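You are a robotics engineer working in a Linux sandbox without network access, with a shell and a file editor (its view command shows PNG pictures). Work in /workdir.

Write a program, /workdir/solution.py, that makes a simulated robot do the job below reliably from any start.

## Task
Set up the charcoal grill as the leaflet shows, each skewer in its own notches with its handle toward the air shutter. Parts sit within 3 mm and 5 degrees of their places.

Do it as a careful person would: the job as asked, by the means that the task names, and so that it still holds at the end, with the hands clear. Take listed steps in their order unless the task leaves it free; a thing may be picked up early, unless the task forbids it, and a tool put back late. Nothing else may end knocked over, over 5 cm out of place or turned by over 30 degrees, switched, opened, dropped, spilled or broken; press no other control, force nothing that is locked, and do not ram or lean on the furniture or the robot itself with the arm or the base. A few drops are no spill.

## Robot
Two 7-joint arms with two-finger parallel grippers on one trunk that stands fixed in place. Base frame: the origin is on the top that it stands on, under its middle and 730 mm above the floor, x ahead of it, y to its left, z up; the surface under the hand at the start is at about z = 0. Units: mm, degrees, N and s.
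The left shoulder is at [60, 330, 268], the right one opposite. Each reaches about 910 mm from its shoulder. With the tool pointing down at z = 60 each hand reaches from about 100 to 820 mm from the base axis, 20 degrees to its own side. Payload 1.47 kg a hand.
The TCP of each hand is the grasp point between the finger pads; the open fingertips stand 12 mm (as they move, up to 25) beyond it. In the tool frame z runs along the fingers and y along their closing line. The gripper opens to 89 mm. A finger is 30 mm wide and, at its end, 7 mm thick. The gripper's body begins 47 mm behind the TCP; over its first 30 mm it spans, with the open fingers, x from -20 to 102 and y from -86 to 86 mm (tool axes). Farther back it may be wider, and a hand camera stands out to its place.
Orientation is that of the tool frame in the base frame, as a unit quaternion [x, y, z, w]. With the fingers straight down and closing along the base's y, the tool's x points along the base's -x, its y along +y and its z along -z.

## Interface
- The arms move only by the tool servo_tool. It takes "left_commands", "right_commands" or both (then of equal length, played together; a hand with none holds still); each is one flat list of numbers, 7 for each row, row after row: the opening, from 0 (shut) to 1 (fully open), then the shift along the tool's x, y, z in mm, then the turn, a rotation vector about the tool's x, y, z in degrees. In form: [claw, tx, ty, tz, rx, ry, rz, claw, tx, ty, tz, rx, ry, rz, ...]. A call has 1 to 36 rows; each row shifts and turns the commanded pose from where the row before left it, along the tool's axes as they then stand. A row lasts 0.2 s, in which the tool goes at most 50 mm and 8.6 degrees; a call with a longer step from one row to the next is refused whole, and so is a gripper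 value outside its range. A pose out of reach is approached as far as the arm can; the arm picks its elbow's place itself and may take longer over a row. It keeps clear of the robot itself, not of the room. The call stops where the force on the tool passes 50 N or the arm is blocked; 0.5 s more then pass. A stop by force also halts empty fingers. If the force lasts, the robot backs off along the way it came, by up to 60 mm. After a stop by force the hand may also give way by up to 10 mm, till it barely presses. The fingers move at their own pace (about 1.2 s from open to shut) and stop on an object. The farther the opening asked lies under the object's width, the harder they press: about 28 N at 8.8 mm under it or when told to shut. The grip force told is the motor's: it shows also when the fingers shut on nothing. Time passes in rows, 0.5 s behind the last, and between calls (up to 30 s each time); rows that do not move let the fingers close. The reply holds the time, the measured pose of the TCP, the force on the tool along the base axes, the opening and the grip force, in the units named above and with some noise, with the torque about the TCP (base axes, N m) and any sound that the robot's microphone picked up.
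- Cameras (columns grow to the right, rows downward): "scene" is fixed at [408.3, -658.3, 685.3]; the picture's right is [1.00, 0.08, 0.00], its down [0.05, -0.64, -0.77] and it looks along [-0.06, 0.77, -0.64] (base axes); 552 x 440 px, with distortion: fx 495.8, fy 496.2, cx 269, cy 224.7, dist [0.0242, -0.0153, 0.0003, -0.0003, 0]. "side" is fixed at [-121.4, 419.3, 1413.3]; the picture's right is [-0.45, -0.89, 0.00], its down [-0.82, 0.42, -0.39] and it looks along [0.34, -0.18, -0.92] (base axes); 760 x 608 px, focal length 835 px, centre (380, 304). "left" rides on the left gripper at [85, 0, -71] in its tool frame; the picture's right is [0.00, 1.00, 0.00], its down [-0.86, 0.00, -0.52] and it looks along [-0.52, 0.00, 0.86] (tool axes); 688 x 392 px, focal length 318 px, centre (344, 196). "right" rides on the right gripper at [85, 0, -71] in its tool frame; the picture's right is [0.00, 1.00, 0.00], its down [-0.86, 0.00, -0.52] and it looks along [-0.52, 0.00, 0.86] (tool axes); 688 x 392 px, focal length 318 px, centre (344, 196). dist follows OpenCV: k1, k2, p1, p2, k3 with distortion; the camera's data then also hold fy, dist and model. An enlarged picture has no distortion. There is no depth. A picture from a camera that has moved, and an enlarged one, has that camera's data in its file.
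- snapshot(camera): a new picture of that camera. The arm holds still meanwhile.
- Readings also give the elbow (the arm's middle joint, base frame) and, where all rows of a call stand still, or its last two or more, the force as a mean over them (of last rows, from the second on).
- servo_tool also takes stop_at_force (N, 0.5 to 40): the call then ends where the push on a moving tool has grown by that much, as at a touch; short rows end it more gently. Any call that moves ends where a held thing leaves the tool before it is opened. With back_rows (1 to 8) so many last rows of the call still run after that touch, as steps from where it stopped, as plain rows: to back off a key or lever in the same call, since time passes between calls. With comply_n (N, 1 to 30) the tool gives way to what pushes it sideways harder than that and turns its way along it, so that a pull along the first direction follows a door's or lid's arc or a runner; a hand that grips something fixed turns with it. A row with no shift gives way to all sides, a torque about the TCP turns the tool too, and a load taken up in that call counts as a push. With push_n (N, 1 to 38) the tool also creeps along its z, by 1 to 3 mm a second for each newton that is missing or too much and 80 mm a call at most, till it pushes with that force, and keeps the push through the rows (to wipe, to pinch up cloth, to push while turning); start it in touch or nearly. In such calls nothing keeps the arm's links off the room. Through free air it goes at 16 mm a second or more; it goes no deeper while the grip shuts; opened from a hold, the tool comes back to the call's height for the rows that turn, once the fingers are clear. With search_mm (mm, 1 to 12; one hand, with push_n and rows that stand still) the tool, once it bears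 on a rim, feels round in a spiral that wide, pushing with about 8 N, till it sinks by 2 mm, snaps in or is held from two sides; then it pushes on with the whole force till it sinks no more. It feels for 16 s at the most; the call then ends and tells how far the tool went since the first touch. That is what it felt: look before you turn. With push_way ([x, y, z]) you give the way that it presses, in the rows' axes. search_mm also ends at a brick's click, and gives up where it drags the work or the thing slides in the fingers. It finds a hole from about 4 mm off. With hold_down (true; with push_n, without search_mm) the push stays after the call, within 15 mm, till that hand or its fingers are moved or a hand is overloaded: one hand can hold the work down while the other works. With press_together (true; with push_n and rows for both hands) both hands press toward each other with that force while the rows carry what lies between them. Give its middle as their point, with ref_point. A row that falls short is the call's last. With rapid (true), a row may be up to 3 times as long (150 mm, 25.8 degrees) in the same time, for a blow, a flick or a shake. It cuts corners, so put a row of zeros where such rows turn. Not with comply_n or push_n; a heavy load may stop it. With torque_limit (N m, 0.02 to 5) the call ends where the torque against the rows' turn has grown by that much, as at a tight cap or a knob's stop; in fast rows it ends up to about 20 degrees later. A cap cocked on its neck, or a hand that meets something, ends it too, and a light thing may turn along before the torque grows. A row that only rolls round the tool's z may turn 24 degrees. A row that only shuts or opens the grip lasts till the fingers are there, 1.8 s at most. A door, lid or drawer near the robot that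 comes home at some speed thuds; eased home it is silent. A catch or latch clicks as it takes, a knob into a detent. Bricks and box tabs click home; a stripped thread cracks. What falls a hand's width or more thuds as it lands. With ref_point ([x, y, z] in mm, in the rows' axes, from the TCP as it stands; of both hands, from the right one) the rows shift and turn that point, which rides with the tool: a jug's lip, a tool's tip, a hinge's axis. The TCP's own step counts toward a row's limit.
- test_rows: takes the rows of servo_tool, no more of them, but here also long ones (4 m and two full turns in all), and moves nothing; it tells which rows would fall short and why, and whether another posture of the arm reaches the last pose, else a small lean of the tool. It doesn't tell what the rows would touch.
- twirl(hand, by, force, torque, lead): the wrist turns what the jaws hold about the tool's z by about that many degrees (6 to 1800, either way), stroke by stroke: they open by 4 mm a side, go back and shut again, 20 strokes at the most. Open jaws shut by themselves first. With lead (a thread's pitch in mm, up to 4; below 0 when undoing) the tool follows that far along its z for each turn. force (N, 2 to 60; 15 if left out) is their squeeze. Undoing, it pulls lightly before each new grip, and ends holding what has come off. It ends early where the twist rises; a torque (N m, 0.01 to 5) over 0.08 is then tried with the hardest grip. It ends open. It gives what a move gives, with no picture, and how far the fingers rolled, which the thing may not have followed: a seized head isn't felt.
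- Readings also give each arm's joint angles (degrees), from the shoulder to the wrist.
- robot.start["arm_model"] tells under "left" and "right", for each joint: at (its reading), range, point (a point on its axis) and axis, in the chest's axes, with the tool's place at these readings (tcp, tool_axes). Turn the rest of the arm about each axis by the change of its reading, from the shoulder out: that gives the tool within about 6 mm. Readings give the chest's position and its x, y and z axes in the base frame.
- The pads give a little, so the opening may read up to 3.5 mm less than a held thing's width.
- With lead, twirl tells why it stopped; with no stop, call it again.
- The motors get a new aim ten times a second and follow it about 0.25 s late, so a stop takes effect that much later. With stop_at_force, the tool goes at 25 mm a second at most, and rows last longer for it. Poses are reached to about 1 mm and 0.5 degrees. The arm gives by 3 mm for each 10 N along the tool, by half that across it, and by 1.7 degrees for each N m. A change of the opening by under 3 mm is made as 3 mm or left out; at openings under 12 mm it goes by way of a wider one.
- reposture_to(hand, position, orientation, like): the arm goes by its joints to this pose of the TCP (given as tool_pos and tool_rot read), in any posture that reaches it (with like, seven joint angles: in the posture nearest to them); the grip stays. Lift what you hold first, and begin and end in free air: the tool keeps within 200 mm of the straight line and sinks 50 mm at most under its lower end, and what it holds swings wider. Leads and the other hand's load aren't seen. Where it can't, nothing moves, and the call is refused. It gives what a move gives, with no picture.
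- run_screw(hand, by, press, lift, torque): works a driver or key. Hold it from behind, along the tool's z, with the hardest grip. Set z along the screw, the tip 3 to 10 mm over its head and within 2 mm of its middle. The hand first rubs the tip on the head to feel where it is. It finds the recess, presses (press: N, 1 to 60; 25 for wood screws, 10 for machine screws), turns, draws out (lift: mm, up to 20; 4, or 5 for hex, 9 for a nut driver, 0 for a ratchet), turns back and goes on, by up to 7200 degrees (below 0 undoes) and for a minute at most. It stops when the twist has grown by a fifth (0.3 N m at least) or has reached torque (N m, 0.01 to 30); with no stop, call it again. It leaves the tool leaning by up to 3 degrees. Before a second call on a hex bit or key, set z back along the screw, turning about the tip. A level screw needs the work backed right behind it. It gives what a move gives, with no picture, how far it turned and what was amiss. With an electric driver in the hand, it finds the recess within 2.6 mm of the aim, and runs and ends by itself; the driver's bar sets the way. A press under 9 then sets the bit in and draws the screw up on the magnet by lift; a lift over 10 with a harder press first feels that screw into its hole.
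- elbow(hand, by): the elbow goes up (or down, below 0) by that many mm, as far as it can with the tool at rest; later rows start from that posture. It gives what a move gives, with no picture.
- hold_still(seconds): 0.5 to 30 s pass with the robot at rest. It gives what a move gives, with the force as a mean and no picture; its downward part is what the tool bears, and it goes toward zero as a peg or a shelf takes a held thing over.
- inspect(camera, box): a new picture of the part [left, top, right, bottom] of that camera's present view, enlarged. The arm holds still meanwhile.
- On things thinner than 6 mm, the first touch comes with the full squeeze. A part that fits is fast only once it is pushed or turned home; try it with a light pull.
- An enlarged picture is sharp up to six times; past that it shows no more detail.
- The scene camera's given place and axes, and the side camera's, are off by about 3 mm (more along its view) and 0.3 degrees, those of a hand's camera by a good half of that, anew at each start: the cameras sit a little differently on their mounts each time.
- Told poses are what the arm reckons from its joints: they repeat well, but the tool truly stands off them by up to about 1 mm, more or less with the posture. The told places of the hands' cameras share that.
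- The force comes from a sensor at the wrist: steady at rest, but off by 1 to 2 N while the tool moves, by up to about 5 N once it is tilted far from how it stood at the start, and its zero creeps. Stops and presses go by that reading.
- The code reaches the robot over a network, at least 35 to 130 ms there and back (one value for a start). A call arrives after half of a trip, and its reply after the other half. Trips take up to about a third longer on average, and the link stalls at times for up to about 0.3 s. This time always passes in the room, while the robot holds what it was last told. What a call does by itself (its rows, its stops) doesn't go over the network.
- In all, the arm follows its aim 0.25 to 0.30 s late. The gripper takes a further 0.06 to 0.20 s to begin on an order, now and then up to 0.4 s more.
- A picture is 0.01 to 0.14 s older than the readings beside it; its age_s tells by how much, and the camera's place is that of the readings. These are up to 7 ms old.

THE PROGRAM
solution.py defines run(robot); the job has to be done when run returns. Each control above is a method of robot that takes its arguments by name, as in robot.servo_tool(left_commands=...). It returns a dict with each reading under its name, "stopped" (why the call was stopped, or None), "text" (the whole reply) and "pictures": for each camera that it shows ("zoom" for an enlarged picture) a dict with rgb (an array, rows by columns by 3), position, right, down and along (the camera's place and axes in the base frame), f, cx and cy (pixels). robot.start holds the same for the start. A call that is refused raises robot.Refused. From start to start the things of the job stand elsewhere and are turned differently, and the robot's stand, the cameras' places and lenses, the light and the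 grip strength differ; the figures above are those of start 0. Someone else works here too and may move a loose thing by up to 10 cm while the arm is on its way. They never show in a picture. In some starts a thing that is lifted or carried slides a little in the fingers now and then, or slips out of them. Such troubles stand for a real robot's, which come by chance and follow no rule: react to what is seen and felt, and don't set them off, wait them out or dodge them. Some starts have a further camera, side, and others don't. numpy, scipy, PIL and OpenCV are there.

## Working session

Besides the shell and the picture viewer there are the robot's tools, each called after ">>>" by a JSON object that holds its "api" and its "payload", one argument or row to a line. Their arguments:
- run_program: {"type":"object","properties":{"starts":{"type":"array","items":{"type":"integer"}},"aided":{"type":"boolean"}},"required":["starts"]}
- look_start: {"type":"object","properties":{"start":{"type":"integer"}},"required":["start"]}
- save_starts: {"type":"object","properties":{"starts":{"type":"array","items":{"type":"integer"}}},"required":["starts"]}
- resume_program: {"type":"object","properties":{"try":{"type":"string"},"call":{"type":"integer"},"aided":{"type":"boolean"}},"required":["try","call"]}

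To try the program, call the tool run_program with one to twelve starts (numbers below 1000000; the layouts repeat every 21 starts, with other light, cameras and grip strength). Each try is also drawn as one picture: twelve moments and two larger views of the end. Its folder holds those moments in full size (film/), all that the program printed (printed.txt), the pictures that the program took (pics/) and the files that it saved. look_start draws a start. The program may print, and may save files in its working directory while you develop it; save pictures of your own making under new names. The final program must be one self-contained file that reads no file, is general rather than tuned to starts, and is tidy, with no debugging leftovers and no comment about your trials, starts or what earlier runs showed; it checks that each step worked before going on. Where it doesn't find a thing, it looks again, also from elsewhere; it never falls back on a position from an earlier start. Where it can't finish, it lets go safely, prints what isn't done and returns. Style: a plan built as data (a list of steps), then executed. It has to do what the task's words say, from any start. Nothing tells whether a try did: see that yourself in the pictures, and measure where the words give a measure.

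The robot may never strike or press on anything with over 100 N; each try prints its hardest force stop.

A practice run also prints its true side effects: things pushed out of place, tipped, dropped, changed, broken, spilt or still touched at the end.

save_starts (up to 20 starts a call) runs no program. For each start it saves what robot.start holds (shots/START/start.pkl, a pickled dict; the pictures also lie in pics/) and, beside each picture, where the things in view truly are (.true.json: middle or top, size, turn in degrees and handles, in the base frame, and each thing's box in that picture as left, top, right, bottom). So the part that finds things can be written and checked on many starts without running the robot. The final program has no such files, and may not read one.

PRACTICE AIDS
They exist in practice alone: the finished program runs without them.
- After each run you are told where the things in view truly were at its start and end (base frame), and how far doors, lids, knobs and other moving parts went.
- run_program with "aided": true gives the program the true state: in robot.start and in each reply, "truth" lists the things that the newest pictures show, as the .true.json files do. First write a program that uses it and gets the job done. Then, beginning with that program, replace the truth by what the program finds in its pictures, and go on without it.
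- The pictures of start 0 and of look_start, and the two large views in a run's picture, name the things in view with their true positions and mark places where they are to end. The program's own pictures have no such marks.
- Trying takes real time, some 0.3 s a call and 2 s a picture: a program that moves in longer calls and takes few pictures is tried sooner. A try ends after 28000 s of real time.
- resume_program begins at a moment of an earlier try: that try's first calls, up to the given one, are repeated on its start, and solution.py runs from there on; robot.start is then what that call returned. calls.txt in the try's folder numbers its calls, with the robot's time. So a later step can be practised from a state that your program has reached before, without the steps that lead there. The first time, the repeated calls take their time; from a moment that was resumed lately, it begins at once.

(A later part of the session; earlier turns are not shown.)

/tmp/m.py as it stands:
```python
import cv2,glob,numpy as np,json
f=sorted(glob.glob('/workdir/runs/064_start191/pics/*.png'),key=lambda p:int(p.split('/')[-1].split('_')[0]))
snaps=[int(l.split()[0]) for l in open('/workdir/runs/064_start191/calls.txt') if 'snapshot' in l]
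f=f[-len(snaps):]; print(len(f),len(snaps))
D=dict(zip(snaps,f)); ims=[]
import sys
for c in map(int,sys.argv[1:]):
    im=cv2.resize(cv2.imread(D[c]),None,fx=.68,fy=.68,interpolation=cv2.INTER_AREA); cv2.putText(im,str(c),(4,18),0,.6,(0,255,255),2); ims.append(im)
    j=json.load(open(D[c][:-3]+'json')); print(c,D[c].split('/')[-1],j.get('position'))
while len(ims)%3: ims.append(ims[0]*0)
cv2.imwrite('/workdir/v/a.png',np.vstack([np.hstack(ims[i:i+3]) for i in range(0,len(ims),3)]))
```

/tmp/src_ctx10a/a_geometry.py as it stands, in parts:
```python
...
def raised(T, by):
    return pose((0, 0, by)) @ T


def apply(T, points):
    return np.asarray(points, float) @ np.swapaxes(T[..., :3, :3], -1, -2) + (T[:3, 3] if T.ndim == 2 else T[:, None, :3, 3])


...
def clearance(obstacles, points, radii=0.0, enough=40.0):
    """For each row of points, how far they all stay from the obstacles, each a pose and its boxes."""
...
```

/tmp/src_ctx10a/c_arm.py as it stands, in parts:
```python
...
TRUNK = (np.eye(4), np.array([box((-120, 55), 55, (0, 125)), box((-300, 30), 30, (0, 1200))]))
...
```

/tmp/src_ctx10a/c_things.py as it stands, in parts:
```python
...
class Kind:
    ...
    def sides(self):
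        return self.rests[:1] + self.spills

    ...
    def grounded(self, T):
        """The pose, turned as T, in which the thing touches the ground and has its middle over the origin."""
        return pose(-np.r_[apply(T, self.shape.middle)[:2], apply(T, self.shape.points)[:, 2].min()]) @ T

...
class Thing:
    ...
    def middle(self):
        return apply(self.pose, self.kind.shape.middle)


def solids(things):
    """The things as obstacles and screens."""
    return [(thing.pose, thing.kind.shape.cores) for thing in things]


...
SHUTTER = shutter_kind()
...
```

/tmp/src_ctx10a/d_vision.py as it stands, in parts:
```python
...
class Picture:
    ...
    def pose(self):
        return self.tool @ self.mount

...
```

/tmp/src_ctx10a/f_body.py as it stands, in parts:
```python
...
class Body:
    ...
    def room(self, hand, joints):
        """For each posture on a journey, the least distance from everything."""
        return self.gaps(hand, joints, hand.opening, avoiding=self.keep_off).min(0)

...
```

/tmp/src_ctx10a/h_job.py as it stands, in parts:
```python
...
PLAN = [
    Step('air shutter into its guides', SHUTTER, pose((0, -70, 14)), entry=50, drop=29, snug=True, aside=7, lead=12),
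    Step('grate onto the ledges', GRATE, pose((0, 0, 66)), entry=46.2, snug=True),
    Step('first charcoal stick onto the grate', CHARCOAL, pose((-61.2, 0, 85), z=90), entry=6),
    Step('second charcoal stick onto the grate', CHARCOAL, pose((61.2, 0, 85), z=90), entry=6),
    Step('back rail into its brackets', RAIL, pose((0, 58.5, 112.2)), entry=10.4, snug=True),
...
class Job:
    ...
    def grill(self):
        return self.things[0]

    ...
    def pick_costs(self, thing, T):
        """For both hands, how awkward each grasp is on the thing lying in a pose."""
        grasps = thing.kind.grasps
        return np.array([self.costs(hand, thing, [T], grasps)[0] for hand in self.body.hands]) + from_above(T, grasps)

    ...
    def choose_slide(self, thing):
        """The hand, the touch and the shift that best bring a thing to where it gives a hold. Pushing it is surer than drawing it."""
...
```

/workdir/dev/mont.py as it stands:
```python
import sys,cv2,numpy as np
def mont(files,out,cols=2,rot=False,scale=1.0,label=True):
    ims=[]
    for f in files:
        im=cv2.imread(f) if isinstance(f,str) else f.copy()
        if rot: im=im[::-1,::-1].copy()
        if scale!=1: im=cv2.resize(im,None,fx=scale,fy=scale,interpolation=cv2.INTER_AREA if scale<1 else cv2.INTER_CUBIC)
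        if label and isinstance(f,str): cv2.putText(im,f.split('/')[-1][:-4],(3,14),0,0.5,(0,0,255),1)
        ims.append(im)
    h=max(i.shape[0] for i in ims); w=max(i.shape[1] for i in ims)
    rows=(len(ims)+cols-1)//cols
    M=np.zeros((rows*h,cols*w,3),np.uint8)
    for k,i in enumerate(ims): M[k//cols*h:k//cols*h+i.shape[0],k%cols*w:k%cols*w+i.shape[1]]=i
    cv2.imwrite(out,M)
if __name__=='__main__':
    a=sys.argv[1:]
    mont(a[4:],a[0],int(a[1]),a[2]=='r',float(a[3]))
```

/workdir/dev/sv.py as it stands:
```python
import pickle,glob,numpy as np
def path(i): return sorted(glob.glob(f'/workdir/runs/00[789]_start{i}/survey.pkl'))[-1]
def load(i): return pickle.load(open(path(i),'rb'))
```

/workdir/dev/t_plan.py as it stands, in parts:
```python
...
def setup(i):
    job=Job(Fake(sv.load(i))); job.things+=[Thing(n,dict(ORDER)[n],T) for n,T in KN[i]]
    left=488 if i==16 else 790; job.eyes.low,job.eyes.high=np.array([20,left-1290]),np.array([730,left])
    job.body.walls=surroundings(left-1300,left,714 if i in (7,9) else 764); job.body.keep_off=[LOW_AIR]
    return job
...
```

View /workdir/v/a.png

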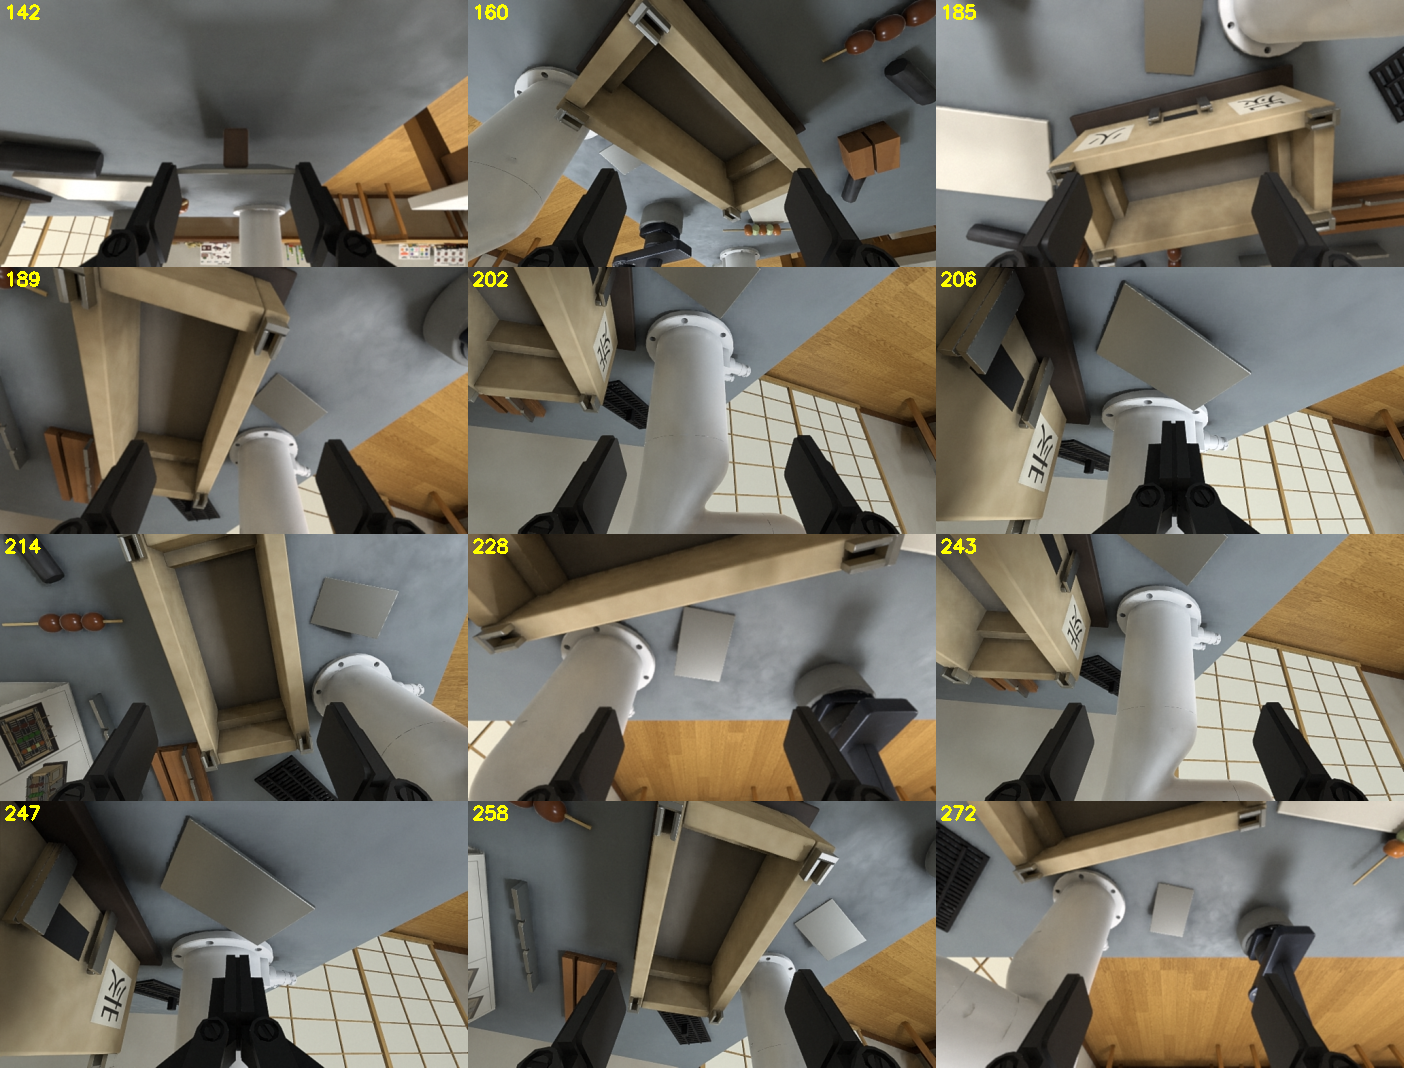

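```bash
cd /workdir && cat dev/t_slide.py; echo ------; cat dev/t_plan.py | head -50; echo ------; cat dev/lib.py | head -70; echo -----; cat dev/t_sim.py | head -70; nproc
```

```text
from ov import *
import lib
from collections import defaultdict
A=defaultdict(list); rng=np.random.default_rng(0)
def in_fingers(shape,T,picture,others):
    pads=picture.tool@pose((fingertip(picture.opening)-8)*Z)
    def fitted(start,doubt): return measure(shape,start,[picture],(doubt,.3,doubt,.3,1.5*doubt,.3),others,pads)[:2]
    near,s=fitted(T,1.5)
    starts=[pads@pose((x,0,z))@inv(pads)@T for x in (0,12,-12) for z in (0,10)]
    found=sorted([fitted(S,5) for S in starts],key=lambda o:-o[1])
    far,t=max([found[0],fitted(found[0][0],1.5),fitted(slid(shape,found[0][0],[picture],solids(others),20),1.5)],key=lambda o:o[1])
    pts=apply(near,shape.faces); seen=picture.sees(pts)
    if not seen.any(): return near,s,far,t,0
    (a,d),(b,_)=picture.pixels(pts[seen]),picture.pixels(apply(far,shape.faces[seen]))
    return near,s,far,t,np.median(norm(a-b,axis=1)*d/picture.f)
out=[]
for run in sys.argv[1:]:
  for e in kept(run):
    if e['load'] is None or 'file' not in e: continue
    p=pic(e); p.opening=e['opening']; th=things(e); t=th[e['load']]; others=[o for o in th if o is not t]; S=t.kind.shape
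    ab=e['tool']@pose(12*Z); t0=time.time()
    r0=in_fingers(S,t.pose,p,others); ref=r0[0]; res=[]
    for k in range(3):
        a=unit(rng.normal(size=2))*rng.uniform(3,14); a[1]=-abs(a[1]); bad=ab@pose([a[0],0,a[1]],y=rng.normal()*5)@inv(ab)@ref if k else t.pose
        near,s,far,u,sh=in_fingers(S,bad,p,others) if k else r0
        f=lambda T: np.abs(apply(T,S.faces)-apply(ref,S.faces)).max()
        out.append((run,e['call'],t.name,k,s,u,sh,f(near),f(far),offset(ab,far@inv(ref)@ab)))
pickle.dump(out,open('/tmp/slide.pkl','wb')); print(time.time()-t0)
------
from t_find import *
class Fake:
    class Refused(Exception): pass
    def __init__(s,d): s.start=d['start']
KN=pickle.load(open('dev/known.pkl','rb'))
def setup(i):
    job=Job(Fake(sv.load(i))); job.things+=[Thing(n,dict(ORDER)[n],T) for n,T in KN[i]]
    left=488 if i==16 else 790; job.eyes.low,job.eyes.high=np.array([20,left-1290]),np.array([730,left])
    job.body.walls=surroundings(left-1300,left,714 if i in (7,9) else 764); job.body.keep_off=[LOW_AIR]
    return job
def why(job,th,T):
    b=job.body
    for h in b.hands:
        rows=[]
        for k,g in enumerate(th.kind.grasps):
            q,st=h.arm.solve(T@g.tool); o=b.other(h)
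            if st[0]==np.inf: continue
            obs={'table':[TABLE],'trunk':[TRUNK],'col':[h.arm.column,o.arm.column],'wall':b.walls,**{t.name:solids([t]) for t in job.things if t is not th}}
            P,r=hand_points(round(g.opening)); _,B,s=h.arm.link_spheres(q)
            f={n:clearance(ob,apply((T@g.tool)[None],P),r)[0] for n,ob in obs.items()}; l={n:clearance(ob,B,s)[0] for n,ob in obs.items() if n!='col'}
            ff,ll,_=b.gaps(h,q,g.opening,b.parking(o),[th])
            rows.append((-min(ff[0],ll[0]),h.name,k,st.round(1),ff.round(),ll.round(),{n:round(float(v)) for n,v in f.items() if v<2},{n:round(float(v)) for n,v in l.items() if v<0}))
        for r in sorted(rows,key=lambda r:r[0])[:2]: print('    ',*r[1:])
for i in map(int,sys.argv[1:]) if __name__=='__main__' else ():
    job=setup(i)
    out=[]; lib.note=lambda *a: out.append(a); t0=time.time(); s=f'{i:2d} '
    for step in PLAN:
        th=next(t for t in job.things if t.kind is step.kind and not t.seated)
        try:
            for k in range(3):
                out.clear(); h,g,goal=job.choose(th,step)
                if goal is None: break
                th.pose=goal; s+=f'(stage {out[-1][1][0]}{out[-1][2]} {out[0][6]:.0f}->{out[-1][-1]:.1f} {goal[0,3]:.0f},{goal[1,3]:.0f})'
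            s+=f'{th.name[:4]} {h.name[0]}{out[0][3]} {out[0][6]:.1f} | '
        except Trouble as e:
            s+=f'{th.name[:4]} FAIL | '; pk=out[0][8].min()==np.inf; print(i,th.name,'pick' if pk else 'put',th.pose[:3,3],round(heading(th.pose[:,0]))); why(job,th,th.pose if pk else raised(job.grill.pose@step.place,step.drop))
        th.pose=job.grill.pose@step.place; th.seated=True
    if 'FAIL' not in s and ('stage' in s or os.environ.get('ALL')): print(s,f'{time.time()-t0:.0f}s',flush=True)
------
import sys,os; sys.path.insert(0,'/workdir/dev')
for _f in ('a_geometry','b_shapes','c_arm','c_things','d_vision','d_search','f_body','g_scene','h_job'):
    _p=os.environ.get('SRC','/workdir/src')+f'/{_f}.py'
    if os.path.exists(_p): exec(compile(open(_p).read(),_p,'exec'))
import sv,pickle,time
from mont import mont
np.set_printoptions(precision=2,suppress=True,linewidth=200)
DEBUG=None
def note(*a): print(*a)
def trace(*a): pass
def landed(*a): pass
def keep(*a): pass
def report(t,s): print('seen',t.name,t.pose[:3,3],round(heading(t.pose[:,0]),1),round(s,2))
def pictures(d,mounts=None,tags=None):
    out=[]
    for h in ('left','right'):
        ps=[]
        for e in d['log']:
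            if e['hand']==h and (tags is None or e['tag'] in tags or e['tag']=='overview'):
                p=Picture(e['shot'],e['tool'],e['opening'],mounts[h] if mounts else CAMERA); p.tag=e['tag']; p.hand=h; p.rgb=e['shot']['rgb']; p.truth=e['truth'] or []; p.opening=e['opening']; ps.append(p)
        t=table_colour([p for p in ps if p.tag=='overview'])
        for p in ps: p.balance(t)
        out+=[p for p in ps if tags is None or p.tag in tags]
    return out
def overlay(p,items,zoom=1,screens=(),crop=None,fingers=True):
    im=(255*(p.rgb[:,:,::-1]/255.)**.7).astype(np.uint8)
    if zoom!=1: im=cv2.resize(im,None,fx=zoom,fy=zoom,interpolation=cv2.INTER_CUBIC)
    allp=[]
    for shape,T in items:
        t=Traces(p,shape,T,screens,2)
        if not len(t.index): continue
        e,v,w=t.nearest(.4); P=(t.pixels+.5)*zoom-.5; allp.append(P)
        for a,n,vv in zip(P,t.normals,v):
            tt=n[::-1]*[1,-1]*1.2*zoom**.5; cv2.line(im,tuple(((a-tt)*16).astype(int)),tuple(((a+tt)*16).astype(int)),(0,255,0) if vv>.2 else (0,0,255),1,cv2.LINE_AA,4)
    if crop and allp:
        c=(np.vstack(allp).min(0)+np.vstack(allp).max(0))/2; w,h=crop
        x=int(np.clip(c[0]-w/2,0,max(0,im.shape[1]-w))); y=int(np.clip(c[1]-h/2,0,max(0,im.shape[0]-h))); im=im[y:y+h,x:x+w]
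    return im
def geofit(make,par,free,groups,rounds,sig,fingers=True,prior=3.):
    """groups: [T, pictures, screens]; each group's pose is free within sig (base axes about its origin). Schur per group."""
    par0=dict(par); T0=[g[0].copy() for g in groups]; mv=[np.zeros(6) for g in groups]; sig=np.array(sig,float)
    for tol in rounds:
        S=make(par); D=[]
        for k in free:
            for h in (.01,-.01,.001,-.001):
                s=make({**par,k:par[k]+h})
                if s.edges.shape==S.edges.shape and np.abs(s.edges-S.edges).max()<.2: break
            else: s=S; print('stuck',k)
            D.append((s.edges-S.edges)/h)
        n=len(free); H=np.eye(n)/prior**2; b=-np.array([par[k]-par0[k] for k in free])/prior**2; keep=[]; Q=[]
        for gi,(T,pics,scr) in enumerate(groups):
            Hg=np.zeros((n+6,n+6)); bg=np.zeros(n+6); about=pose(T0[gi][:3,3]) if len(sig)==6 else T0[gi]
            for p in pics:
                t=Traces(p,S,T,scr,max(2,2*tol))
                if not len(t.index): continue
                e,v,w=t.nearest(tol); sl=t.sides@T[:3,:3]; E=S.edges[t.index]; Pl=apply(inv(T),t.points)
                o=(unit(Pl-E[:,:3])*sl).sum(1)
                J=np.c_[np.array([(d[t.index,:3]*sl).sum(1)+d[t.index,12]*o for d in D]).reshape(n,len(e)).T,t.rates(about)]
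                Hg+=J.T@(w[:,None]*J); bg+=J.T@(w*e); Q.append(v.mean())
            A=inv(Hg[n:,n:]+np.diag(sig[:6]**-2.)); r=bg[n:]-mv[gi]/sig[:6]**2; B=Hg[:n,n:]
            H+=Hg[:n,:n]-B@A@B.T; b+=bg[:n]-B@A@r; keep.append((A,B,r,about))
        x=np.linalg.solve(H,b) if n else np.zeros(0)
        for k,d in zip(free,x): par[k]+=d
        for gi,(A,B,r,about) in enumerate(keep):
            mv[gi]+=A@(r-B.T@x); groups[gi][0]=about@nudge(mv[gi])@inv(about)@T0[gi]
    if n: print(' '.join(f'{k}={par[k]:.2f}({s:.2f})' for k,s in zip(free,np.sqrt(np.diag(inv(H))))))
    print('quality',np.mean(Q).round(3),'moved mean',np.mean(mv,0),'sd',np.std(mv,0))
-----
"""kinematic dry run with perfect sight: t_sim.py LAYOUT[:SEED] ... (a seed scatters the loose parts and the grill anew)"""
from t_plan import *
import lib
class Sim:
    class Refused(Exception): pass
    def __init__(s,job): s.job=job; s.start=job.body.robot.start; s.q={h.name:h.joints.copy() for h in job.body.hands}; s.w={h.name:88.8 for h in job.body.hands}; s.T={h.name:h.tool for h in job.body.hands}; s.n=0; s.worst=[99,99,99]
    def reply(s):
        r={'stopped':None}; s.n+=1
        for n in s.q: r.update({n+'_tool_pos':s.T[n][:3,3],n+'_tool_rot':Rotation.from_matrix(s.T[n][:3,:3]).as_quat(),n+'_joint angles':s.q[n],n+'_grip_width':s.w[n],n+'_grip_force':20,n+'_ft_force':[0,0,0],n+'_moment':[0,0,0]})
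        return r
    def hold_still(s,seconds): return s.reply()
    def reposture_to(s,hand,position,orientation,like):
        s.q[hand]=np.array(like); s.T[hand]=frame(position,*Rotation.from_quat(orientation).as_matrix().T); return s.reply()
    def servo_tool(s,**k):
        h=next(h for h in s.job.body.hands if h.name+'_commands' in k); n=h.name; rows=np.reshape(k[n+'_commands'],(-1,7)); T=s.T[n]
        for r in rows: T=T@nudge(r[1:])
        q,st=h.arm.solve(T,s.q[n])
        if st[0]<np.inf: s.q[n]=q[0]; s.T[n]=T
        s.w[n]=max(rows[-1,0]*88.8,s.width if rows[-1,0]<.26 else 0) if not h.load else h.grasp.width
        return s.reply()
class Pic:
    def __init__(s,h): s.pose=h.tool@CAMERA
def scatter(job,seed):
    rng=np.random.default_rng(seed); lo,hi=job.eyes.low,job.eyes.high
    for t in [job.grill]+[t for t in job.things if t.kind.grasps]:
        if t is not job.grill and rng.random()<.4 and not (seed>=100 and t.kind.spills): continue
        for _ in range(500):
            if t is job.grill and seed>=100: break
            if t is job.grill: T=pose([*rng.uniform(-60,60,2),0])@t.pose@pose(z=rng.uniform(-8,8))
            else: T=pose([rng.uniform(130,660),rng.uniform(max(lo[1]+100,-600),min(hi[1]-100,620)),0],z=rng.uniform(0,360))@t.kind.sides[-1 if seed>=100 else 0]
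            ob=solids(o for o in job.things if o is not t)+[TRUNK]+[h.arm.column for h in job.body.hands]
            if clearance(ob,apply(T,t.kind.shape.points)[None])[0]>20 and (t is job.grill or T[0,3]<job.things[1].pose[0,3] or abs(T[1,3]-job.things[1].pose[1,3])>260): t.pose=T; break
def dry(a):
    i,*seed=map(int,a.split(':')); job=setup(i); sim=Sim(job); job.body.robot=sim; e=job.eyes; out=[]; t0=time.time()
    if seed: scatter(job,seed[0])
    lib.note=lambda *a: out.append(a); lib.print=lambda *a: out.append(('T',a[0]))
    e.picture=Pic; e.aligned=lambda p,t:p; e.review=lambda p:None; e.check=lambda t,p,d=2:(t.pose,.3 if p else 0,1); e.seek=lambda t,p,w,l=0:(.3*bool(p),t.pose); job.see_load=lambda h,p:None; job.in_place=lambda s,p,m:True; job.into_guides=lambda *a:True; lib.measure=lambda s,T,*a:(T,.3,1)
    take=job.take
    def tk(h,t,g): sim.width=g.width; take(h,t,g)
    job.take=tk; sim.width=0
    e.overview=lambda h:[]; e.sightings=lambda *a:[]
    job.carry_out(PLAN)
    ms=[(o[1].round().tolist(),round(o[2]),round(o[4],1)) for o in out if o[0]=='meeting']
    st=[f'{b[1][:4]}' for b,o in zip(out,out[1:]) if o[0]=='stage']; tr=Counter(o[1] for o in out if o[0]=='T')
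    sys.stdout.write(f'{a} done {len(job.parts)} calls {sim.n} staged {st} {dict(tr)} {[m[2] for m in ms]} {time.time()-t0:.0f}s\n'); sys.stdout.flush(); return job
if __name__=='__main__':
    for a in sys.argv[1:]: dry(a)
2
```

```bash
cd /workdir && cat > dev/t_tight.py <<'EOF'
"""parts dropped where they give no hold: do ideal slides bring them out?  t_tight.py FIRST LAST"""
from t_plan import *
import lib
lib.note=lambda *a: None
def case(seed):
    rng=np.random.default_rng(seed); i=int(rng.integers(21)); job=setup(i); k=int(rng.choice([0,0,1,2,4,6,8]))
    if seed==0: job,k=setup(2),0
    for step in PLAN[:k]:
        t=next(t for t in job.things if t.kind is step.kind and not t.seated); t.pose=job.grill.pose@step.place; t.seated=True
    th=next(t for t in job.things if t.kind is PLAN[k].kind and not t.seated); th.fallen=True
    if seed==0: th.pose=pose((90,215,0),z=-100)@th.kind.grounded(th.kind.sides[0]); return job,th,2
    ob=solids(o for o in job.things if o is not th)+[TRUNK]+[h.arm.column for h in job.body.hands]
    for _ in range(60):
        at=job.grill.middle[:2]+rng.uniform(-260,260,2)
        if not 50<at[0]<690: continue
        th.pose=pose((*at,0),z=rng.uniform(0,360))@th.kind.grounded(th.kind.sides[rng.integers(len(th.kind.sides))])
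        if clearance(ob,apply(th.pose,th.kind.shape.points)[None])[0]>1 and job.pick_costs(th,th.pose).min()==np.inf: return job,th,i
def play(seed):
    c=case(seed)
    if not c: return
    job,th,i=c; path=[th.middle[:2].round().astype(int).tolist()]; res='tries'; t0=time.time()
    for n in range(9):
        if job.pick_costs(th,th.pose).min()<np.inf: res='ok'; break
        try: h,g,shift=job.choose_slide(th)
        except Trouble: res='STUCK'; break
        th.pose=pose(shift)@th.pose; path.append(h.name[0]+'dp'[g.deep]); path.append(th.middle[:2].round().astype(int).tolist())
    sys.stdout.write(f'{seed} L{i} {th.name} {res} {n} {time.time()-t0:.0f}s '+' '.join(str(p).replace(' ','') for p in path)+'\n'); sys.stdout.flush()
if __name__=='__main__':
    for s in (range(int(sys.argv[1]),int(sys.argv[2])) if len(sys.argv)==3 else map(int,sys.argv[1].split(','))): play(s)
EOF
(timeout 560 dev/py dev/t_tight.py 0 30 > /tmp/tA.txt 2>&1 & timeout 560 dev/py dev/t_tight.py 30 60 > /tmp/tB.txt 2>&1; wait); cat /tmp/tA.txt /tmp/tB.txt | cut -c1-200
```

```text
0 L2 air shutter ok 1 8s [90,215] ld [58,177]
1 L9 charcoal stick STUCK 0 8s [81,245]
2 L17 air shutter ok 1 8s [82,196] ld [33,187]
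3 L17 air shutter ok 1 9s [76,149] ld [26,153]
4 L15 meatball skewer tries 8 38s [156,383] lp [162,359] ld [175,407] lp [151,401] lp [157,377] lp [164,353] ld [176,401] lp [152,394] lp [159,370] ld [194,406]
5 L14 chicken skewer ok 2 16s [117,175] lp [94,186] ld [119,187]
7 L19 notched rail ok 1 5s [512,273] ld [500,295]
9 L8 meatball skewer tries 8 25s [50,414] lp [75,416] lp [25,412] lp [50,414] lp [75,416] lp [25,412] lp [75,416] lp [25,412] lp [50,414] lp [25,412]
10 L16 meatball skewer STUCK 2 20s [177,-340] rp [179,-315] rp [181,-291]
11 L2 air shutter ok 1 8s [57,220] ld [40,173]
12 L12 air shutter ok 1 10s [354,53] lp [404,54]
13 L18 meatball skewer ok 1 5s [205,417] lp [171,511]
14 L3 chicken skewer ok 1 3s [138,400] ld [112,443]
15 L19 notched rail ok 4 15s [84,182] ld [59,177] lp [76,158] ld [52,166] ld [35,185]
16 L11 charcoal stick ok 1 8s [56,69] rd [60,119]
17 L15 chicken skewer ok 1 9s [108,59] rp [107,84]
21 L6 chicken skewer ok 1 4s [207,413] ld [179,454]
23 L0 notched rail ok 3 14s [129,176] ld [108,189] ld [134,232] ld [133,182]
26 L18 charcoal stick ok 1 6s [184,297] ld [174,346]
29 L19 air shutter ok 2 15s [220,336] lp [198,348] ld [223,392]
30 L2 air shutter ok 1 10s [50,114] lp [26,117]
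31 L11 meatball skewer STUCK 0 7s [144,298]
32 L18 air shutter ok 1 12s [117,13] rp [93,8]
33 L18 charcoal stick ok 1 7s [166,325] ld [190,369]
34 L1 air shutter ok 1 9s [461,93] rd [491,134]
36 L8 air shutter ok 1 7s [137,4] rp [90,92]
37 L3 notched rail ok 1 7s [132,130] ld [126,154]
38 L5 charcoal stick STUCK 0 8s [167,371]
39 L20 charcoal stick ok 1 8s [476,235] ld [490,187]
41 L13 meatball skewer ok 1 2s [185,422] ld [216,462]
43 L10 notched rail STUCK 1 5s [140,359] lp [140,334]
44 L14 air shutter ok 2 9s [110,232] lp [134,240] ld [87,223]
46 L10 meatball skewer ok 1 6s [201,472] lp [224,462]
48 L2 iron fire grate ok 1 4s [57,118] lp [100,91]
50 L16 chicken skewer ok 1 6s [76,-204] rp [58,-221]
51 L8 meatball skewer ok 1 11s [390,149] ld [415,148]
52 L20 notched rail ok 1 8s [449,150] rp [448,200]
56 L7 chicken skewer ok 3 20s [127,104] lp [132,128] ld [107,133] ld [117,182]
57 L1 notched rail ok 1 6s [96,489] lp [84,588]
```

```bash
cd /workdir && cat > /tmp/t.py <<'EOF'
from t_tight import *
job=setup(2); th=next(t for t in job.things if t.kind is SHUTTER); th.fallen=True
for yaw in (-103,77):
    th.pose=pose((46,183,0),z=yaw)@SHUTTER.rests[0]
    c=job.pick_costs(th,th.pose); print(yaw,th.middle,c.min(1),c.argmin(1))
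    why(job,th,th.pose)
    try: h,g,s=job.choose_slide(th); print(h.name,g.deep,s)
    except Trouble as e: print(e)
t0=time.time()
for yaw in (-103,77):
  print(yaw)
  for y in range(240,20,-20):
    row=[]
    for x in range(20,190,20):
        th.pose=pose((x,y,0),z=yaw)@SHUTTER.rests[0]
        if job.room(th,[raised(th.pose,2)])[0]<0: row.append('   ## '); continue
        c=job.pick_costs(th,th.pose).min(1); row.append('    . ' if c.min()==np.inf else f'{"lr"[c.argmin()]}{c.min():4.0f} ')
    print(y,''.join(row))
print(time.time()-t0)
EOF
dev/py /tmp/t.py
```

```text
-103 [ 42.34 183.85  14.83] [13.02 13.41] [53 63]
     left 53 [1.9] [5.] [33.] {} {}
     left 83 [0.7] [5.] [40.] {} {}
     right 63 [0.3] [2.] [9.] {} {}
     right 53 [0.3] [5.] [-1.] {} {'trunk': -1}
left True [24.36 -5.62 -0.  ]
77 [ 49.66 182.15  14.83] [12.36 10.99] [38 38]
     left 38 [1.6] [7.] [29.] {} {}
     left 71 [1.2] [6.] [40.] {} {}
     right 38 [0.3] [7.] [5.] {} {}
     right 73 [0.4] [5.] [2.] {} {}
left True [24.36 -5.62  0.  ]
-103
240    ##    ##    ##    ##    ##    ##    ##    ##    ## 
220     .     .     .     .     .    ##    ##    ##    ## 
200 l   1     .     .     .     .    ##    ##    ##    ## 
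180 l   1 r  12 r  11 r  12 r  12 l  13    ##    ##    ## 
160 l   0 l   1 r  11 r  11 r  11 l  12    ##    ##    ## 
140 l   0 l   0 l   1 l   1 r  10 r  11    ##    ##    ## 
120 l  13 l  13 r  11 l  11 r  10 r  10    ##    ##    ## 
100     .     . l  12 l  11 l  10 l  10 l  10    ##    ## 
80    ##    ##    ## l  11 l  10 l  10 r  10    ##    ## 
60    ##    ##    ##    ##    ## l  10 r  10    ##    ## 
40    ##    ##    ##    ##    ## l  10 r  10 r  10    ## 
77
240    ##    ##    ##    ##    ##    ##    ##    ##    ## 
220     .     .     .     .     .     .    ##    ##    ## 
200 l  13 l  13     . l  14     .     .    ##    ##    ## 
180 r  11 r  11 r  12 l  12     .     .    ##    ##    ## 
160 l   2 r  11 r  11 l  12 l  13 l  15     .    ##    ## 
140 l   2 r  11 l  11 l  11 l  11 l  12 l  13    ##    ## 
120     . l   6 l  10 l  10 l  10 l  11 l  11    ##    ## 
100     .     . l   0 l   3 l  10 l  10 l  11    ##    ## 
80    ##    ##    ## l   2 r  10 r  10 r  10 r  10    ## 
60    ##    ##    ##    ##    ## r  10 r  10 r  10 l  12 
40    ##    ##    ##    ##    ## l   2 r  10 r  10 r  11 
39.65292978286743
```

```bash
cd /workdir && python3 dev/build.py && dev/py /tmp/m.py 258 261 272 275 287 291 343 346 350 && sed -n 1,299p src/d_search.py
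```

```text
2159 lines
110 110
258 299_left.png [333.1, 92.4, 278.8]
261 303_left.png [394.6, 319.2, 279.8]
272 314_right.png [269.8, 183.1, 342.9]
275 317_right.png [269.0, 183.4, 343.0]
287 330_left.png [420.5, -58.5, 520.4]
291 334_left.png [420.5, 239.8, 520.7]
343 389_left.png [479.9, 317.8, 302.9]
346 393_left.png [479.9, 310.8, 303.9]
350 397_left.png [518.2, 542.7, 261.3]


# ---------------------------------------------------------------- searching

SURE = 0.14         # a fit with less sureness than this is not trusted
FAINT = 0.07        # with less than this, a thing is not where it was expected
NEAREST_WALL, NEAREST_ENDS = 660, (-410, 490)   # until the table has been measured, its wall and its ends are taken to be this near


def ranked(options):
    """Options that begin with their score, the best first."""
    return sorted(options, key=lambda option: -option[0])


class Chart:
    """What some pictures show of a region besides the known things, as maps from above at any height."""

    CELL, WAYS = 4, 12

    def __init__(self, pictures, low, high, known=()):
        self.pictures, self.known, self.low = pictures, known, np.array(low, float)
        xs, ys = (np.arange(a, b, self.CELL) for a, b in zip(low, high))
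        self.grid = np.stack(np.meshgrid(xs, ys, [0.0], indexing='ij'), -1)[:, :, 0]
        self.seen, self.maps = {}, {}

    def weights(self, z):
        """How much each picture counts in each cell at this height."""
        if z not in self.seen:
            coarse = self.grid[1::3, 1::3] + z * Z
            screens = solids(thing for thing in self.known if thing.kind.tall)
            self.seen[z] = [p.sees(coarse.reshape(-1, 3), screens).reshape(coarse.shape[:2]) for p in self.pictures]
        seen = np.array([cv2.resize(np.float32(s), self.grid.shape[1::-1]) for s in self.seen[z]])
        return zip(self.pictures, seen / (seen.sum(0) + 0.4))

    @cached_property
    def strange_edges(self):
        """For each picture, the edge pixels that belong to none of the known things."""
        strange = {}
        for picture in self.pictures:
            free = picture.without(self.known).novelty.T[tuple(picture.edge_pixels[0].T)] > 0.4
            strange[picture] = [values[free] for values in picture.edge_pixels]
        return strange

    def edges(self, z):
        """For each direction, the map of the edges that run that way."""
        if z not in self.maps:
            total = 0
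            for picture, weight in self.weights(z):
                pixels, tangents, strengths = self.strange_edges[picture]
                points = picture.on_level(pixels, z)
                ways = picture.on_level(pixels + tangents, z) - points
                ways = np.rint(np.arctan2(ways[:, 1], ways[:, 0]) / np.pi * self.WAYS).astype(int) % self.WAYS
                cells = np.rint((points - self.low) / self.CELL).astype(int)
                inside = (cells >= 0).all(1) & (cells < weight.shape).all(1)
                layer = np.zeros((*weight.shape, self.WAYS), np.float32)
                np.maximum.at(layer, (*cells[inside].T, ways[inside]), strengths[inside])
                layer = np.maximum(layer, 0.7 * np.maximum(np.roll(layer, 1, 2), np.roll(layer, -1, 2)))
                total = total + weight[..., None] * np.maximum(layer, 0.7 * cv2.dilate(layer, None))
            self.maps[z] = np.moveaxis(total - 0.5 * cv2.blur(total, (9, 9)), 2, 0).copy()
        return self.maps[z]

    def colour(self, z, index):
        """The map of a colour of the palette."""
        if (z, index) not in self.maps:
            self.maps[z, index] = sum(weight * picture.shows(self.grid + z * Z, index) for picture, weight in self.weights(z))
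        return self.maps[z, index]

    def way(self, heading):
        return round(heading / 180 * self.WAYS) % self.WAYS

    def total(self, marks, yaw):
        """With a thing's origin in each cell and at this yaw, the mean of the maps under its marks."""
        rows, columns = self.grid.shape[:2]
        total, turn = np.zeros((rows, columns), np.float32), pose(z=yaw)[:2, :2] / self.CELL
        for point, way, colour in marks:
            i, j = np.rint(turn @ point[:2]).astype(int)
            z = 6 * round(point[2] / 6)
            if abs(i) < rows and abs(j) < columns:
                layer = self.colour(z, colour) if way is None else self.edges(z)[self.way(way + yaw)]
                total[max(-i, 0):rows + min(-i, 0), max(-j, 0):columns + min(-j, 0)] += (
                    layer[max(i, 0):rows + min(i, 0), max(j, 0):columns + min(j, 0)])
        return total / max(len(marks), 1)

    def gaps(self, z, obstacles):
        """How far each cell at this height is from the obstacles."""
        coarse = self.grid[1::3, 1::3] + z * Z
        gaps = clearance(obstacles, coarse.reshape(-1, 1, 3), enough=100.0).reshape(coarse.shape[:2])
        return cv2.resize(gaps, self.grid.shape[1::-1])

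    def scores(self, marks, yaw):
        """With a thing's origin in each cell and at this yaw, how well its edges and colours show."""
        edges, faces, beside = (self.total(some, yaw) for some in marks)
        return edges * np.sqrt(cv2.dilate(np.maximum(faces - 0.5 * beside, 0), None) + 0.02)

    def ground(self, i, j, yaw):
        return pose(self.grid[i, j], z=yaw)

    def candidates(self, kind, rest, allowed=True):
        """The best few ground poses in the allowed cells for a thing lying as rest, each with its score."""
        marks = top_view(kind.shape, rest)
        size = max(norm(point[:2]) for point, *_ in marks[0])
        period = 180 if len(kind.twins) > 1 and np.allclose(rest[:3, :3], np.eye(3)) else 360
        peaks, found = [], []
        for yaw in np.linspace(0, period, int(period * np.clip(size / 400, 1 / 6, 1 / 2.5)), endpoint=False):
            score = self.scores(marks, yaw) * allowed
            for _ in range(4):
                i, j = np.unravel_index(score.argmax(), score.shape)
                peaks.append((score[i, j], self.ground(i, j, yaw), yaw))
                score[max(i - 5, 0):i + 6, max(j - 5, 0):j + 6] = -1
        for score, T, yaw in ranked(peaks):
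            if len(found) < 8 and all(norm((T - U)[:3, 3]) > 22 or 30 < (yaw - turn) % period < period - 30 for _, U, turn in found):
                found.append((score, T, yaw))
        return [(score, T) for score, T, _ in found if score > 0]


class Heap(Chart):
    """A chart for a thing that has fallen onto the known things, and lies as it would settle on them."""

    def __init__(self, pictures, low, high, known, kind):
        super().__init__(pictures, low, high, known)
        self.margin = int(2 * kind.radius / self.CELL)
        heights = np.zeros(np.add(self.grid.shape[:2], 2 * self.margin), np.int16)
        for thing in known:
            points = apply(thing.pose, surface_points(thing.kind.shape.boxes, self.CELL))
            cells = np.rint((points[:, :2] - self.low) / self.CELL).astype(int) + self.margin
            inside = (cells >= 0).all(1) & (cells < heights.shape).all(1)
            np.maximum.at(heights, tuple(cells[inside].T), points[inside, 2].astype(np.int16))
        self.kind, self.heights, self.stacks, self.steep = kind, heights, {}, False
        self.under = self.cells = self.planes = None    # the thing's underside; where it is off the table, and its slopes and height there

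    def stack(self, way, colour):
        """The maps of a colour, or of the edges that run one way, at all heights."""
        if (way, colour) not in self.stacks:
            self.stacks[way, colour] = np.array([self.colour(z, colour) if way is None else self.edges(z)[way] for z in range(0, 180, 6)])
        return self.stacks[way, colour]

    def total(self, marks, yaw):
        total, turn = np.zeros(self.grid.shape[:2], np.float32), pose(z=yaw)[:2, :2] / self.CELL
        found, planes = np.zeros(len(self.cells[0]), np.float32), self.planes[self.cells]
        for point, way, colour in marks:
            stack = self.stack(None if way is None else self.way(way + yaw), colour)
            levels = np.rint((planes @ [*point[:2], 1] + point[2]) / 6).astype(int)
            cells = np.add(self.cells, np.rint(turn @ point[:2]).astype(int)[:, None])
            found += stack.take(np.ravel_multi_index((levels, *cells), stack.shape, 'clip'))
        total[self.cells] = found / max(len(marks), 1)
        return total

    def settled(self, below):
        """The cells in which the thing lies on something, with its slopes and height there."""
        cells = np.nonzero((below.max(0) > 5) & (below.max(0) < 150))
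        below = below[(slice(None), *cells)]
        slopes = np.array(list(itertools.product(*[np.arange(-int(reach / 15), int(reach / 15) + 1) * 8 / reach
                                                   for reach in np.abs(self.under[:, :2]).max(0)])))
        lifts = np.array([(below - (self.under @ [*slope, 1]).astype(np.int16)[:, None]).max(0) for slope in slopes])
        best = (lifts + 10 * norm(slopes, axis=1)[:, None]).argmin(0)
        return cells, np.c_[slopes[best], lifts[best, np.arange(len(best))]]

    def propped(self, below):
        """Likewise for a thing that stands on its lowest edge, against something higher."""
        feet = below[self.under[:, 2] < self.under[:, 2].min() + 6].min(0)
        cells = np.nonzero((feet < 120) & (cv2.dilate(below.max(0), np.ones((5, 5))) > feet + 12))
        return cells, np.outer(feet[cells], Z)

    def scores(self, marks, yaw):
        rows, columns = self.grid.shape[:2]
        corners = np.rint(self.under[:, :2] @ pose(z=-yaw)[:2, :2] / self.CELL).astype(int) + self.margin
        below = np.array([self.heights[i:i + rows, j:j + columns] for i, j in corners])
        self.cells, planes = self.propped(below) if self.steep else self.settled(below)
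        self.planes = np.zeros((rows, columns, 3))
        self.planes[self.cells] = planes
        return super().scores(marks, yaw)

    def ground(self, i, j, yaw):
        along, across, lift = self.planes[i, j]
        return pose(self.grid[i, j] + lift * Z, math.degrees(math.atan(across)), -math.degrees(math.atan(along)), yaw)

    def likeliest(self, rests):
        """The best few ways for the thing to lie as one of the rests, each as score, ground pose and rest."""
        options = []
        for rest in rests:
            points = apply(rest, surface_points(self.kind.shape.cores, 3))
            points = points[np.argsort(points[:, 2])] - points[:, 2].min() * Z
            spacing = math.sqrt(np.ptp(points[:, :2], axis=0).prod() / 70)
            self.under = points[np.unique(points[:, :2] // spacing, axis=0, return_index=True)[1]]
            self.steep = self.kind.tilt(rest) > 30
            options += [(score, ground, rest) for score, ground in self.candidates(self.kind, rest)]
        return ranked(options)[:8]


def top_view(shape, T):
    """What to look for from above, as (point, heading, colour): the edges, the faces, and spots just beside the shape."""
    def some(rows, count):
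        return np.random.default_rng(0).permutation(np.flatnonzero(rows))[:count]

    eye = apply(inv(T), T[:3, 3] + 2000 * Z)
    points, sides, shows = shape.outline(eye)
    points, sides, ways = apply(T, points), sides @ T[:3, :3].T, shape.edges[:, 3:6] @ T[:3, :3].T
    shows &= np.abs(ways[:, 2]) < 0.6
    beside = points + 7 * sides
    outside = shows & ~hidden_by(shape.boxes, apply(inv(T), beside - 300 * Z), eye, 3)
    colour = np.bincount(shape.face_colours).argmax()
    return ([(points[i], heading(ways[i]), None) for i in some(shows, 50)],
            [(apply(T, shape.faces[i]), None, shape.face_colours[i]) for i in some(shape.facing(eye), 25)],
            [(beside[i], None, colour) for i in some(outside, 15)])


def has_room(kind, T, others, slack=4):
    """Whether a thing can lie like that: on something, not inside anything, and not in the place of one of its kind."""
    points = apply(T, kind.shape.faces)[None]
    bearers, alike = (solids(filter(test, others)) for test in (lambda o: o.kind is not LEAFLET, lambda o: o.kind is kind))
    return (clearance([TABLE], points)[0] > -4 and clearance(solids(others), points)[0] > -slack
            and clearance([TABLE, *bearers], points)[0] < 13
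            and clearance(alike, points.mean(1, keepdims=True))[0] > 5 and clearance(alike, points)[0] > -2)


def measure(shape, T, pictures, spread, others, about=None):
    """Fits a thing's shape to the pictures. Returns its pose, how sure that is and how much of it shows (both 0 to 1)."""
    T, strength, count = fit(shape, T, pictures, spread, solids(others), about)
    tint, share = colour_match(shape, T, pictures, solids(others))
    if DEBUG: DEBUG.append((strength, count, tint, share, T))  #D
    return T, strength * count / (count + 15) * math.sqrt(tint), share


def wobble(kind, rest, T, props):
    """How far a thing at T that lies about as rest may be tilted about x and y, degrees. It is more if one of the props is near."""
    propped = clearance(solids(props), apply(T, kind.shape.points)[None])[0] < 8
    loose = np.degrees(3 / np.abs(apply(rest, kind.shape.points)[:, 1::-1]).max(0))
    return np.where([propped, propped and not kind.round], np.maximum(loose, kind.wobble), kind.wobble)


def find(kind, pictures, low, high, others, supports=(), fallen=False):
    """The poses in a region in which a thing fits the pictures, each after its sureness; the best first.

    It lies on the table or on a support; if it has fallen, on any side and on anything, or it leans on something."""
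    def possible(options):
        return [option for option in ranked(options) if has_room(kind, option[1] @ option[2], others, 8 if fallen else 4)]

    def measured(ground, rest):
        tilts = wobble(kind, rest, ground @ rest, others if fallen else ())
        spread = np.r_[2.5, 2.5, 2.5 if kind.grasps else 0.5, tilts, 1.5] * (1.4 if fallen else 1)
        T, sureness, share = measure(kind.shape, ground @ rest, pictures, spread, others, ground @ pose(apply(rest, kind.shape.middle) * Z))
        return sureness * min(share / 0.6 if fallen else 1, 1), T @ inv(rest), rest

    def refined(options):
        found = [measured(ground, rest) for score, ground, rest in options if score > 0.55 * max(option[0] for option in options)]
        for _, ground, rest in possible(found)[:2 + fallen] + ranked(found)[:2 * fallen]:
            found.append(measured(slid(kind.shape, ground @ rest, pictures, solids(others), 35) @ inv(rest), rest))
        for _ in range(2):
            found += [measured(ground @ turn, rest) for _, ground, rest in possible(found)[:1] for turn in BOTH_WAYS]
        return [(sureness, ground @ rest) for sureness, ground, rest in possible(found)]

    flat = []
    for level in {0}.union(*(thing.kind.levels for thing in supports)):
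        under = [thing for thing in supports if level in thing.kind.levels]
        chart = Chart(pictures, low, high, [thing for thing in others if thing not in under])
        allowed = (chart.gaps(level + 3, solids(chart.known)) > 0) & (chart.gaps(level, solids(under) or [TABLE]) < 40)
        flat += [(score, raised(ground, level), rest) for rest in kind.rests + kind.spills * fallen if allowed.any()
                 for score, ground in chart.candidates(kind, raised(rest, level), allowed)]
    if not fallen:
        return refined(possible(flat)[:8])
    heap = Heap(pictures, low, high, others, kind)
    found = refined(possible(flat)[:8] + heap.likeliest(kind.sides))
    return found if found and found[0][0] > 1.5 * SURE else ranked(found + refined(heap.likeliest(kind.leans)))


def table_colour(pictures):
    grid = np.stack(np.meshgrid(np.arange(100, 700, 10), np.arange(-400, 520, 10), [0]), -1).reshape(-1, 3)
    return np.median(np.vstack([sample(p.colour, p.pixels(grid[p.sees(grid)])[0][None])[0]
                                for p in pictures]), 0)


def table_ends(pictures):
    """The y of the table's right and left end; it is 1.3 m long."""
    chart = Chart(pictures, (150, -1000), (700, 1100))
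    ys = chart.grid[0, :, 1]
    shown = sum(weight for _, weight in chart.weights(0)).sum(0)
    covered = np.cumsum(np.clip(chart.colour(0, 0).sum(0) - 0.2 * shown - 1, -10, 10))
    lengths = ys - ys[:, None]
    gains = np.where((lengths > 0) & (lengths < 1320), covered - covered[:, None], -np.inf)
    return ys[list(np.unravel_index(gains.argmax(), gains.shape))]


def table_back(pictures, y):
    """The x at which the table ends at the wall behind it, round about this y. None if that does not show."""
    chart = Chart(pictures, (NEAREST_WALL - 30, y - 250), (900, y + 250))
    shown = sum(weight for _, weight in chart.weights(0))
    shares = chart.colour(0, 0) / (shown + 1e-3)
    drops = ((shares[:-6] - shares[6:]) * (np.minimum(shown[:-6], shown[6:]) > 0.5)).sum(1)
    near = drops > 0.8 * drops.max()
    return chart.grid[3 + near.argmax(), 0, 0] + 4 if drops.max() > 7 else None


def camera_mount(pictures):
    """Where a camera sits on its tool, from the open fingers in its pictures. It may be well off along its view."""
    start, views = pose(-CAMERA[:3, 3]), [copy.copy(picture) for picture in pictures]
    for picture in views:
        picture.tool, picture.fingers = start, picture.fingers[:0]
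    fits = [fit(finger_shape(), pose(by * CAMERA[:3, 2]) @ start, views, (2, 2, 2, 0.15, 0.15, 0.15), about=AS_IS) for by in range(-12, 13, 3)]
    return inv(ranked((strength, T) for T, strength, _ in fits)[0][1]) @ start @ CAMERA
```

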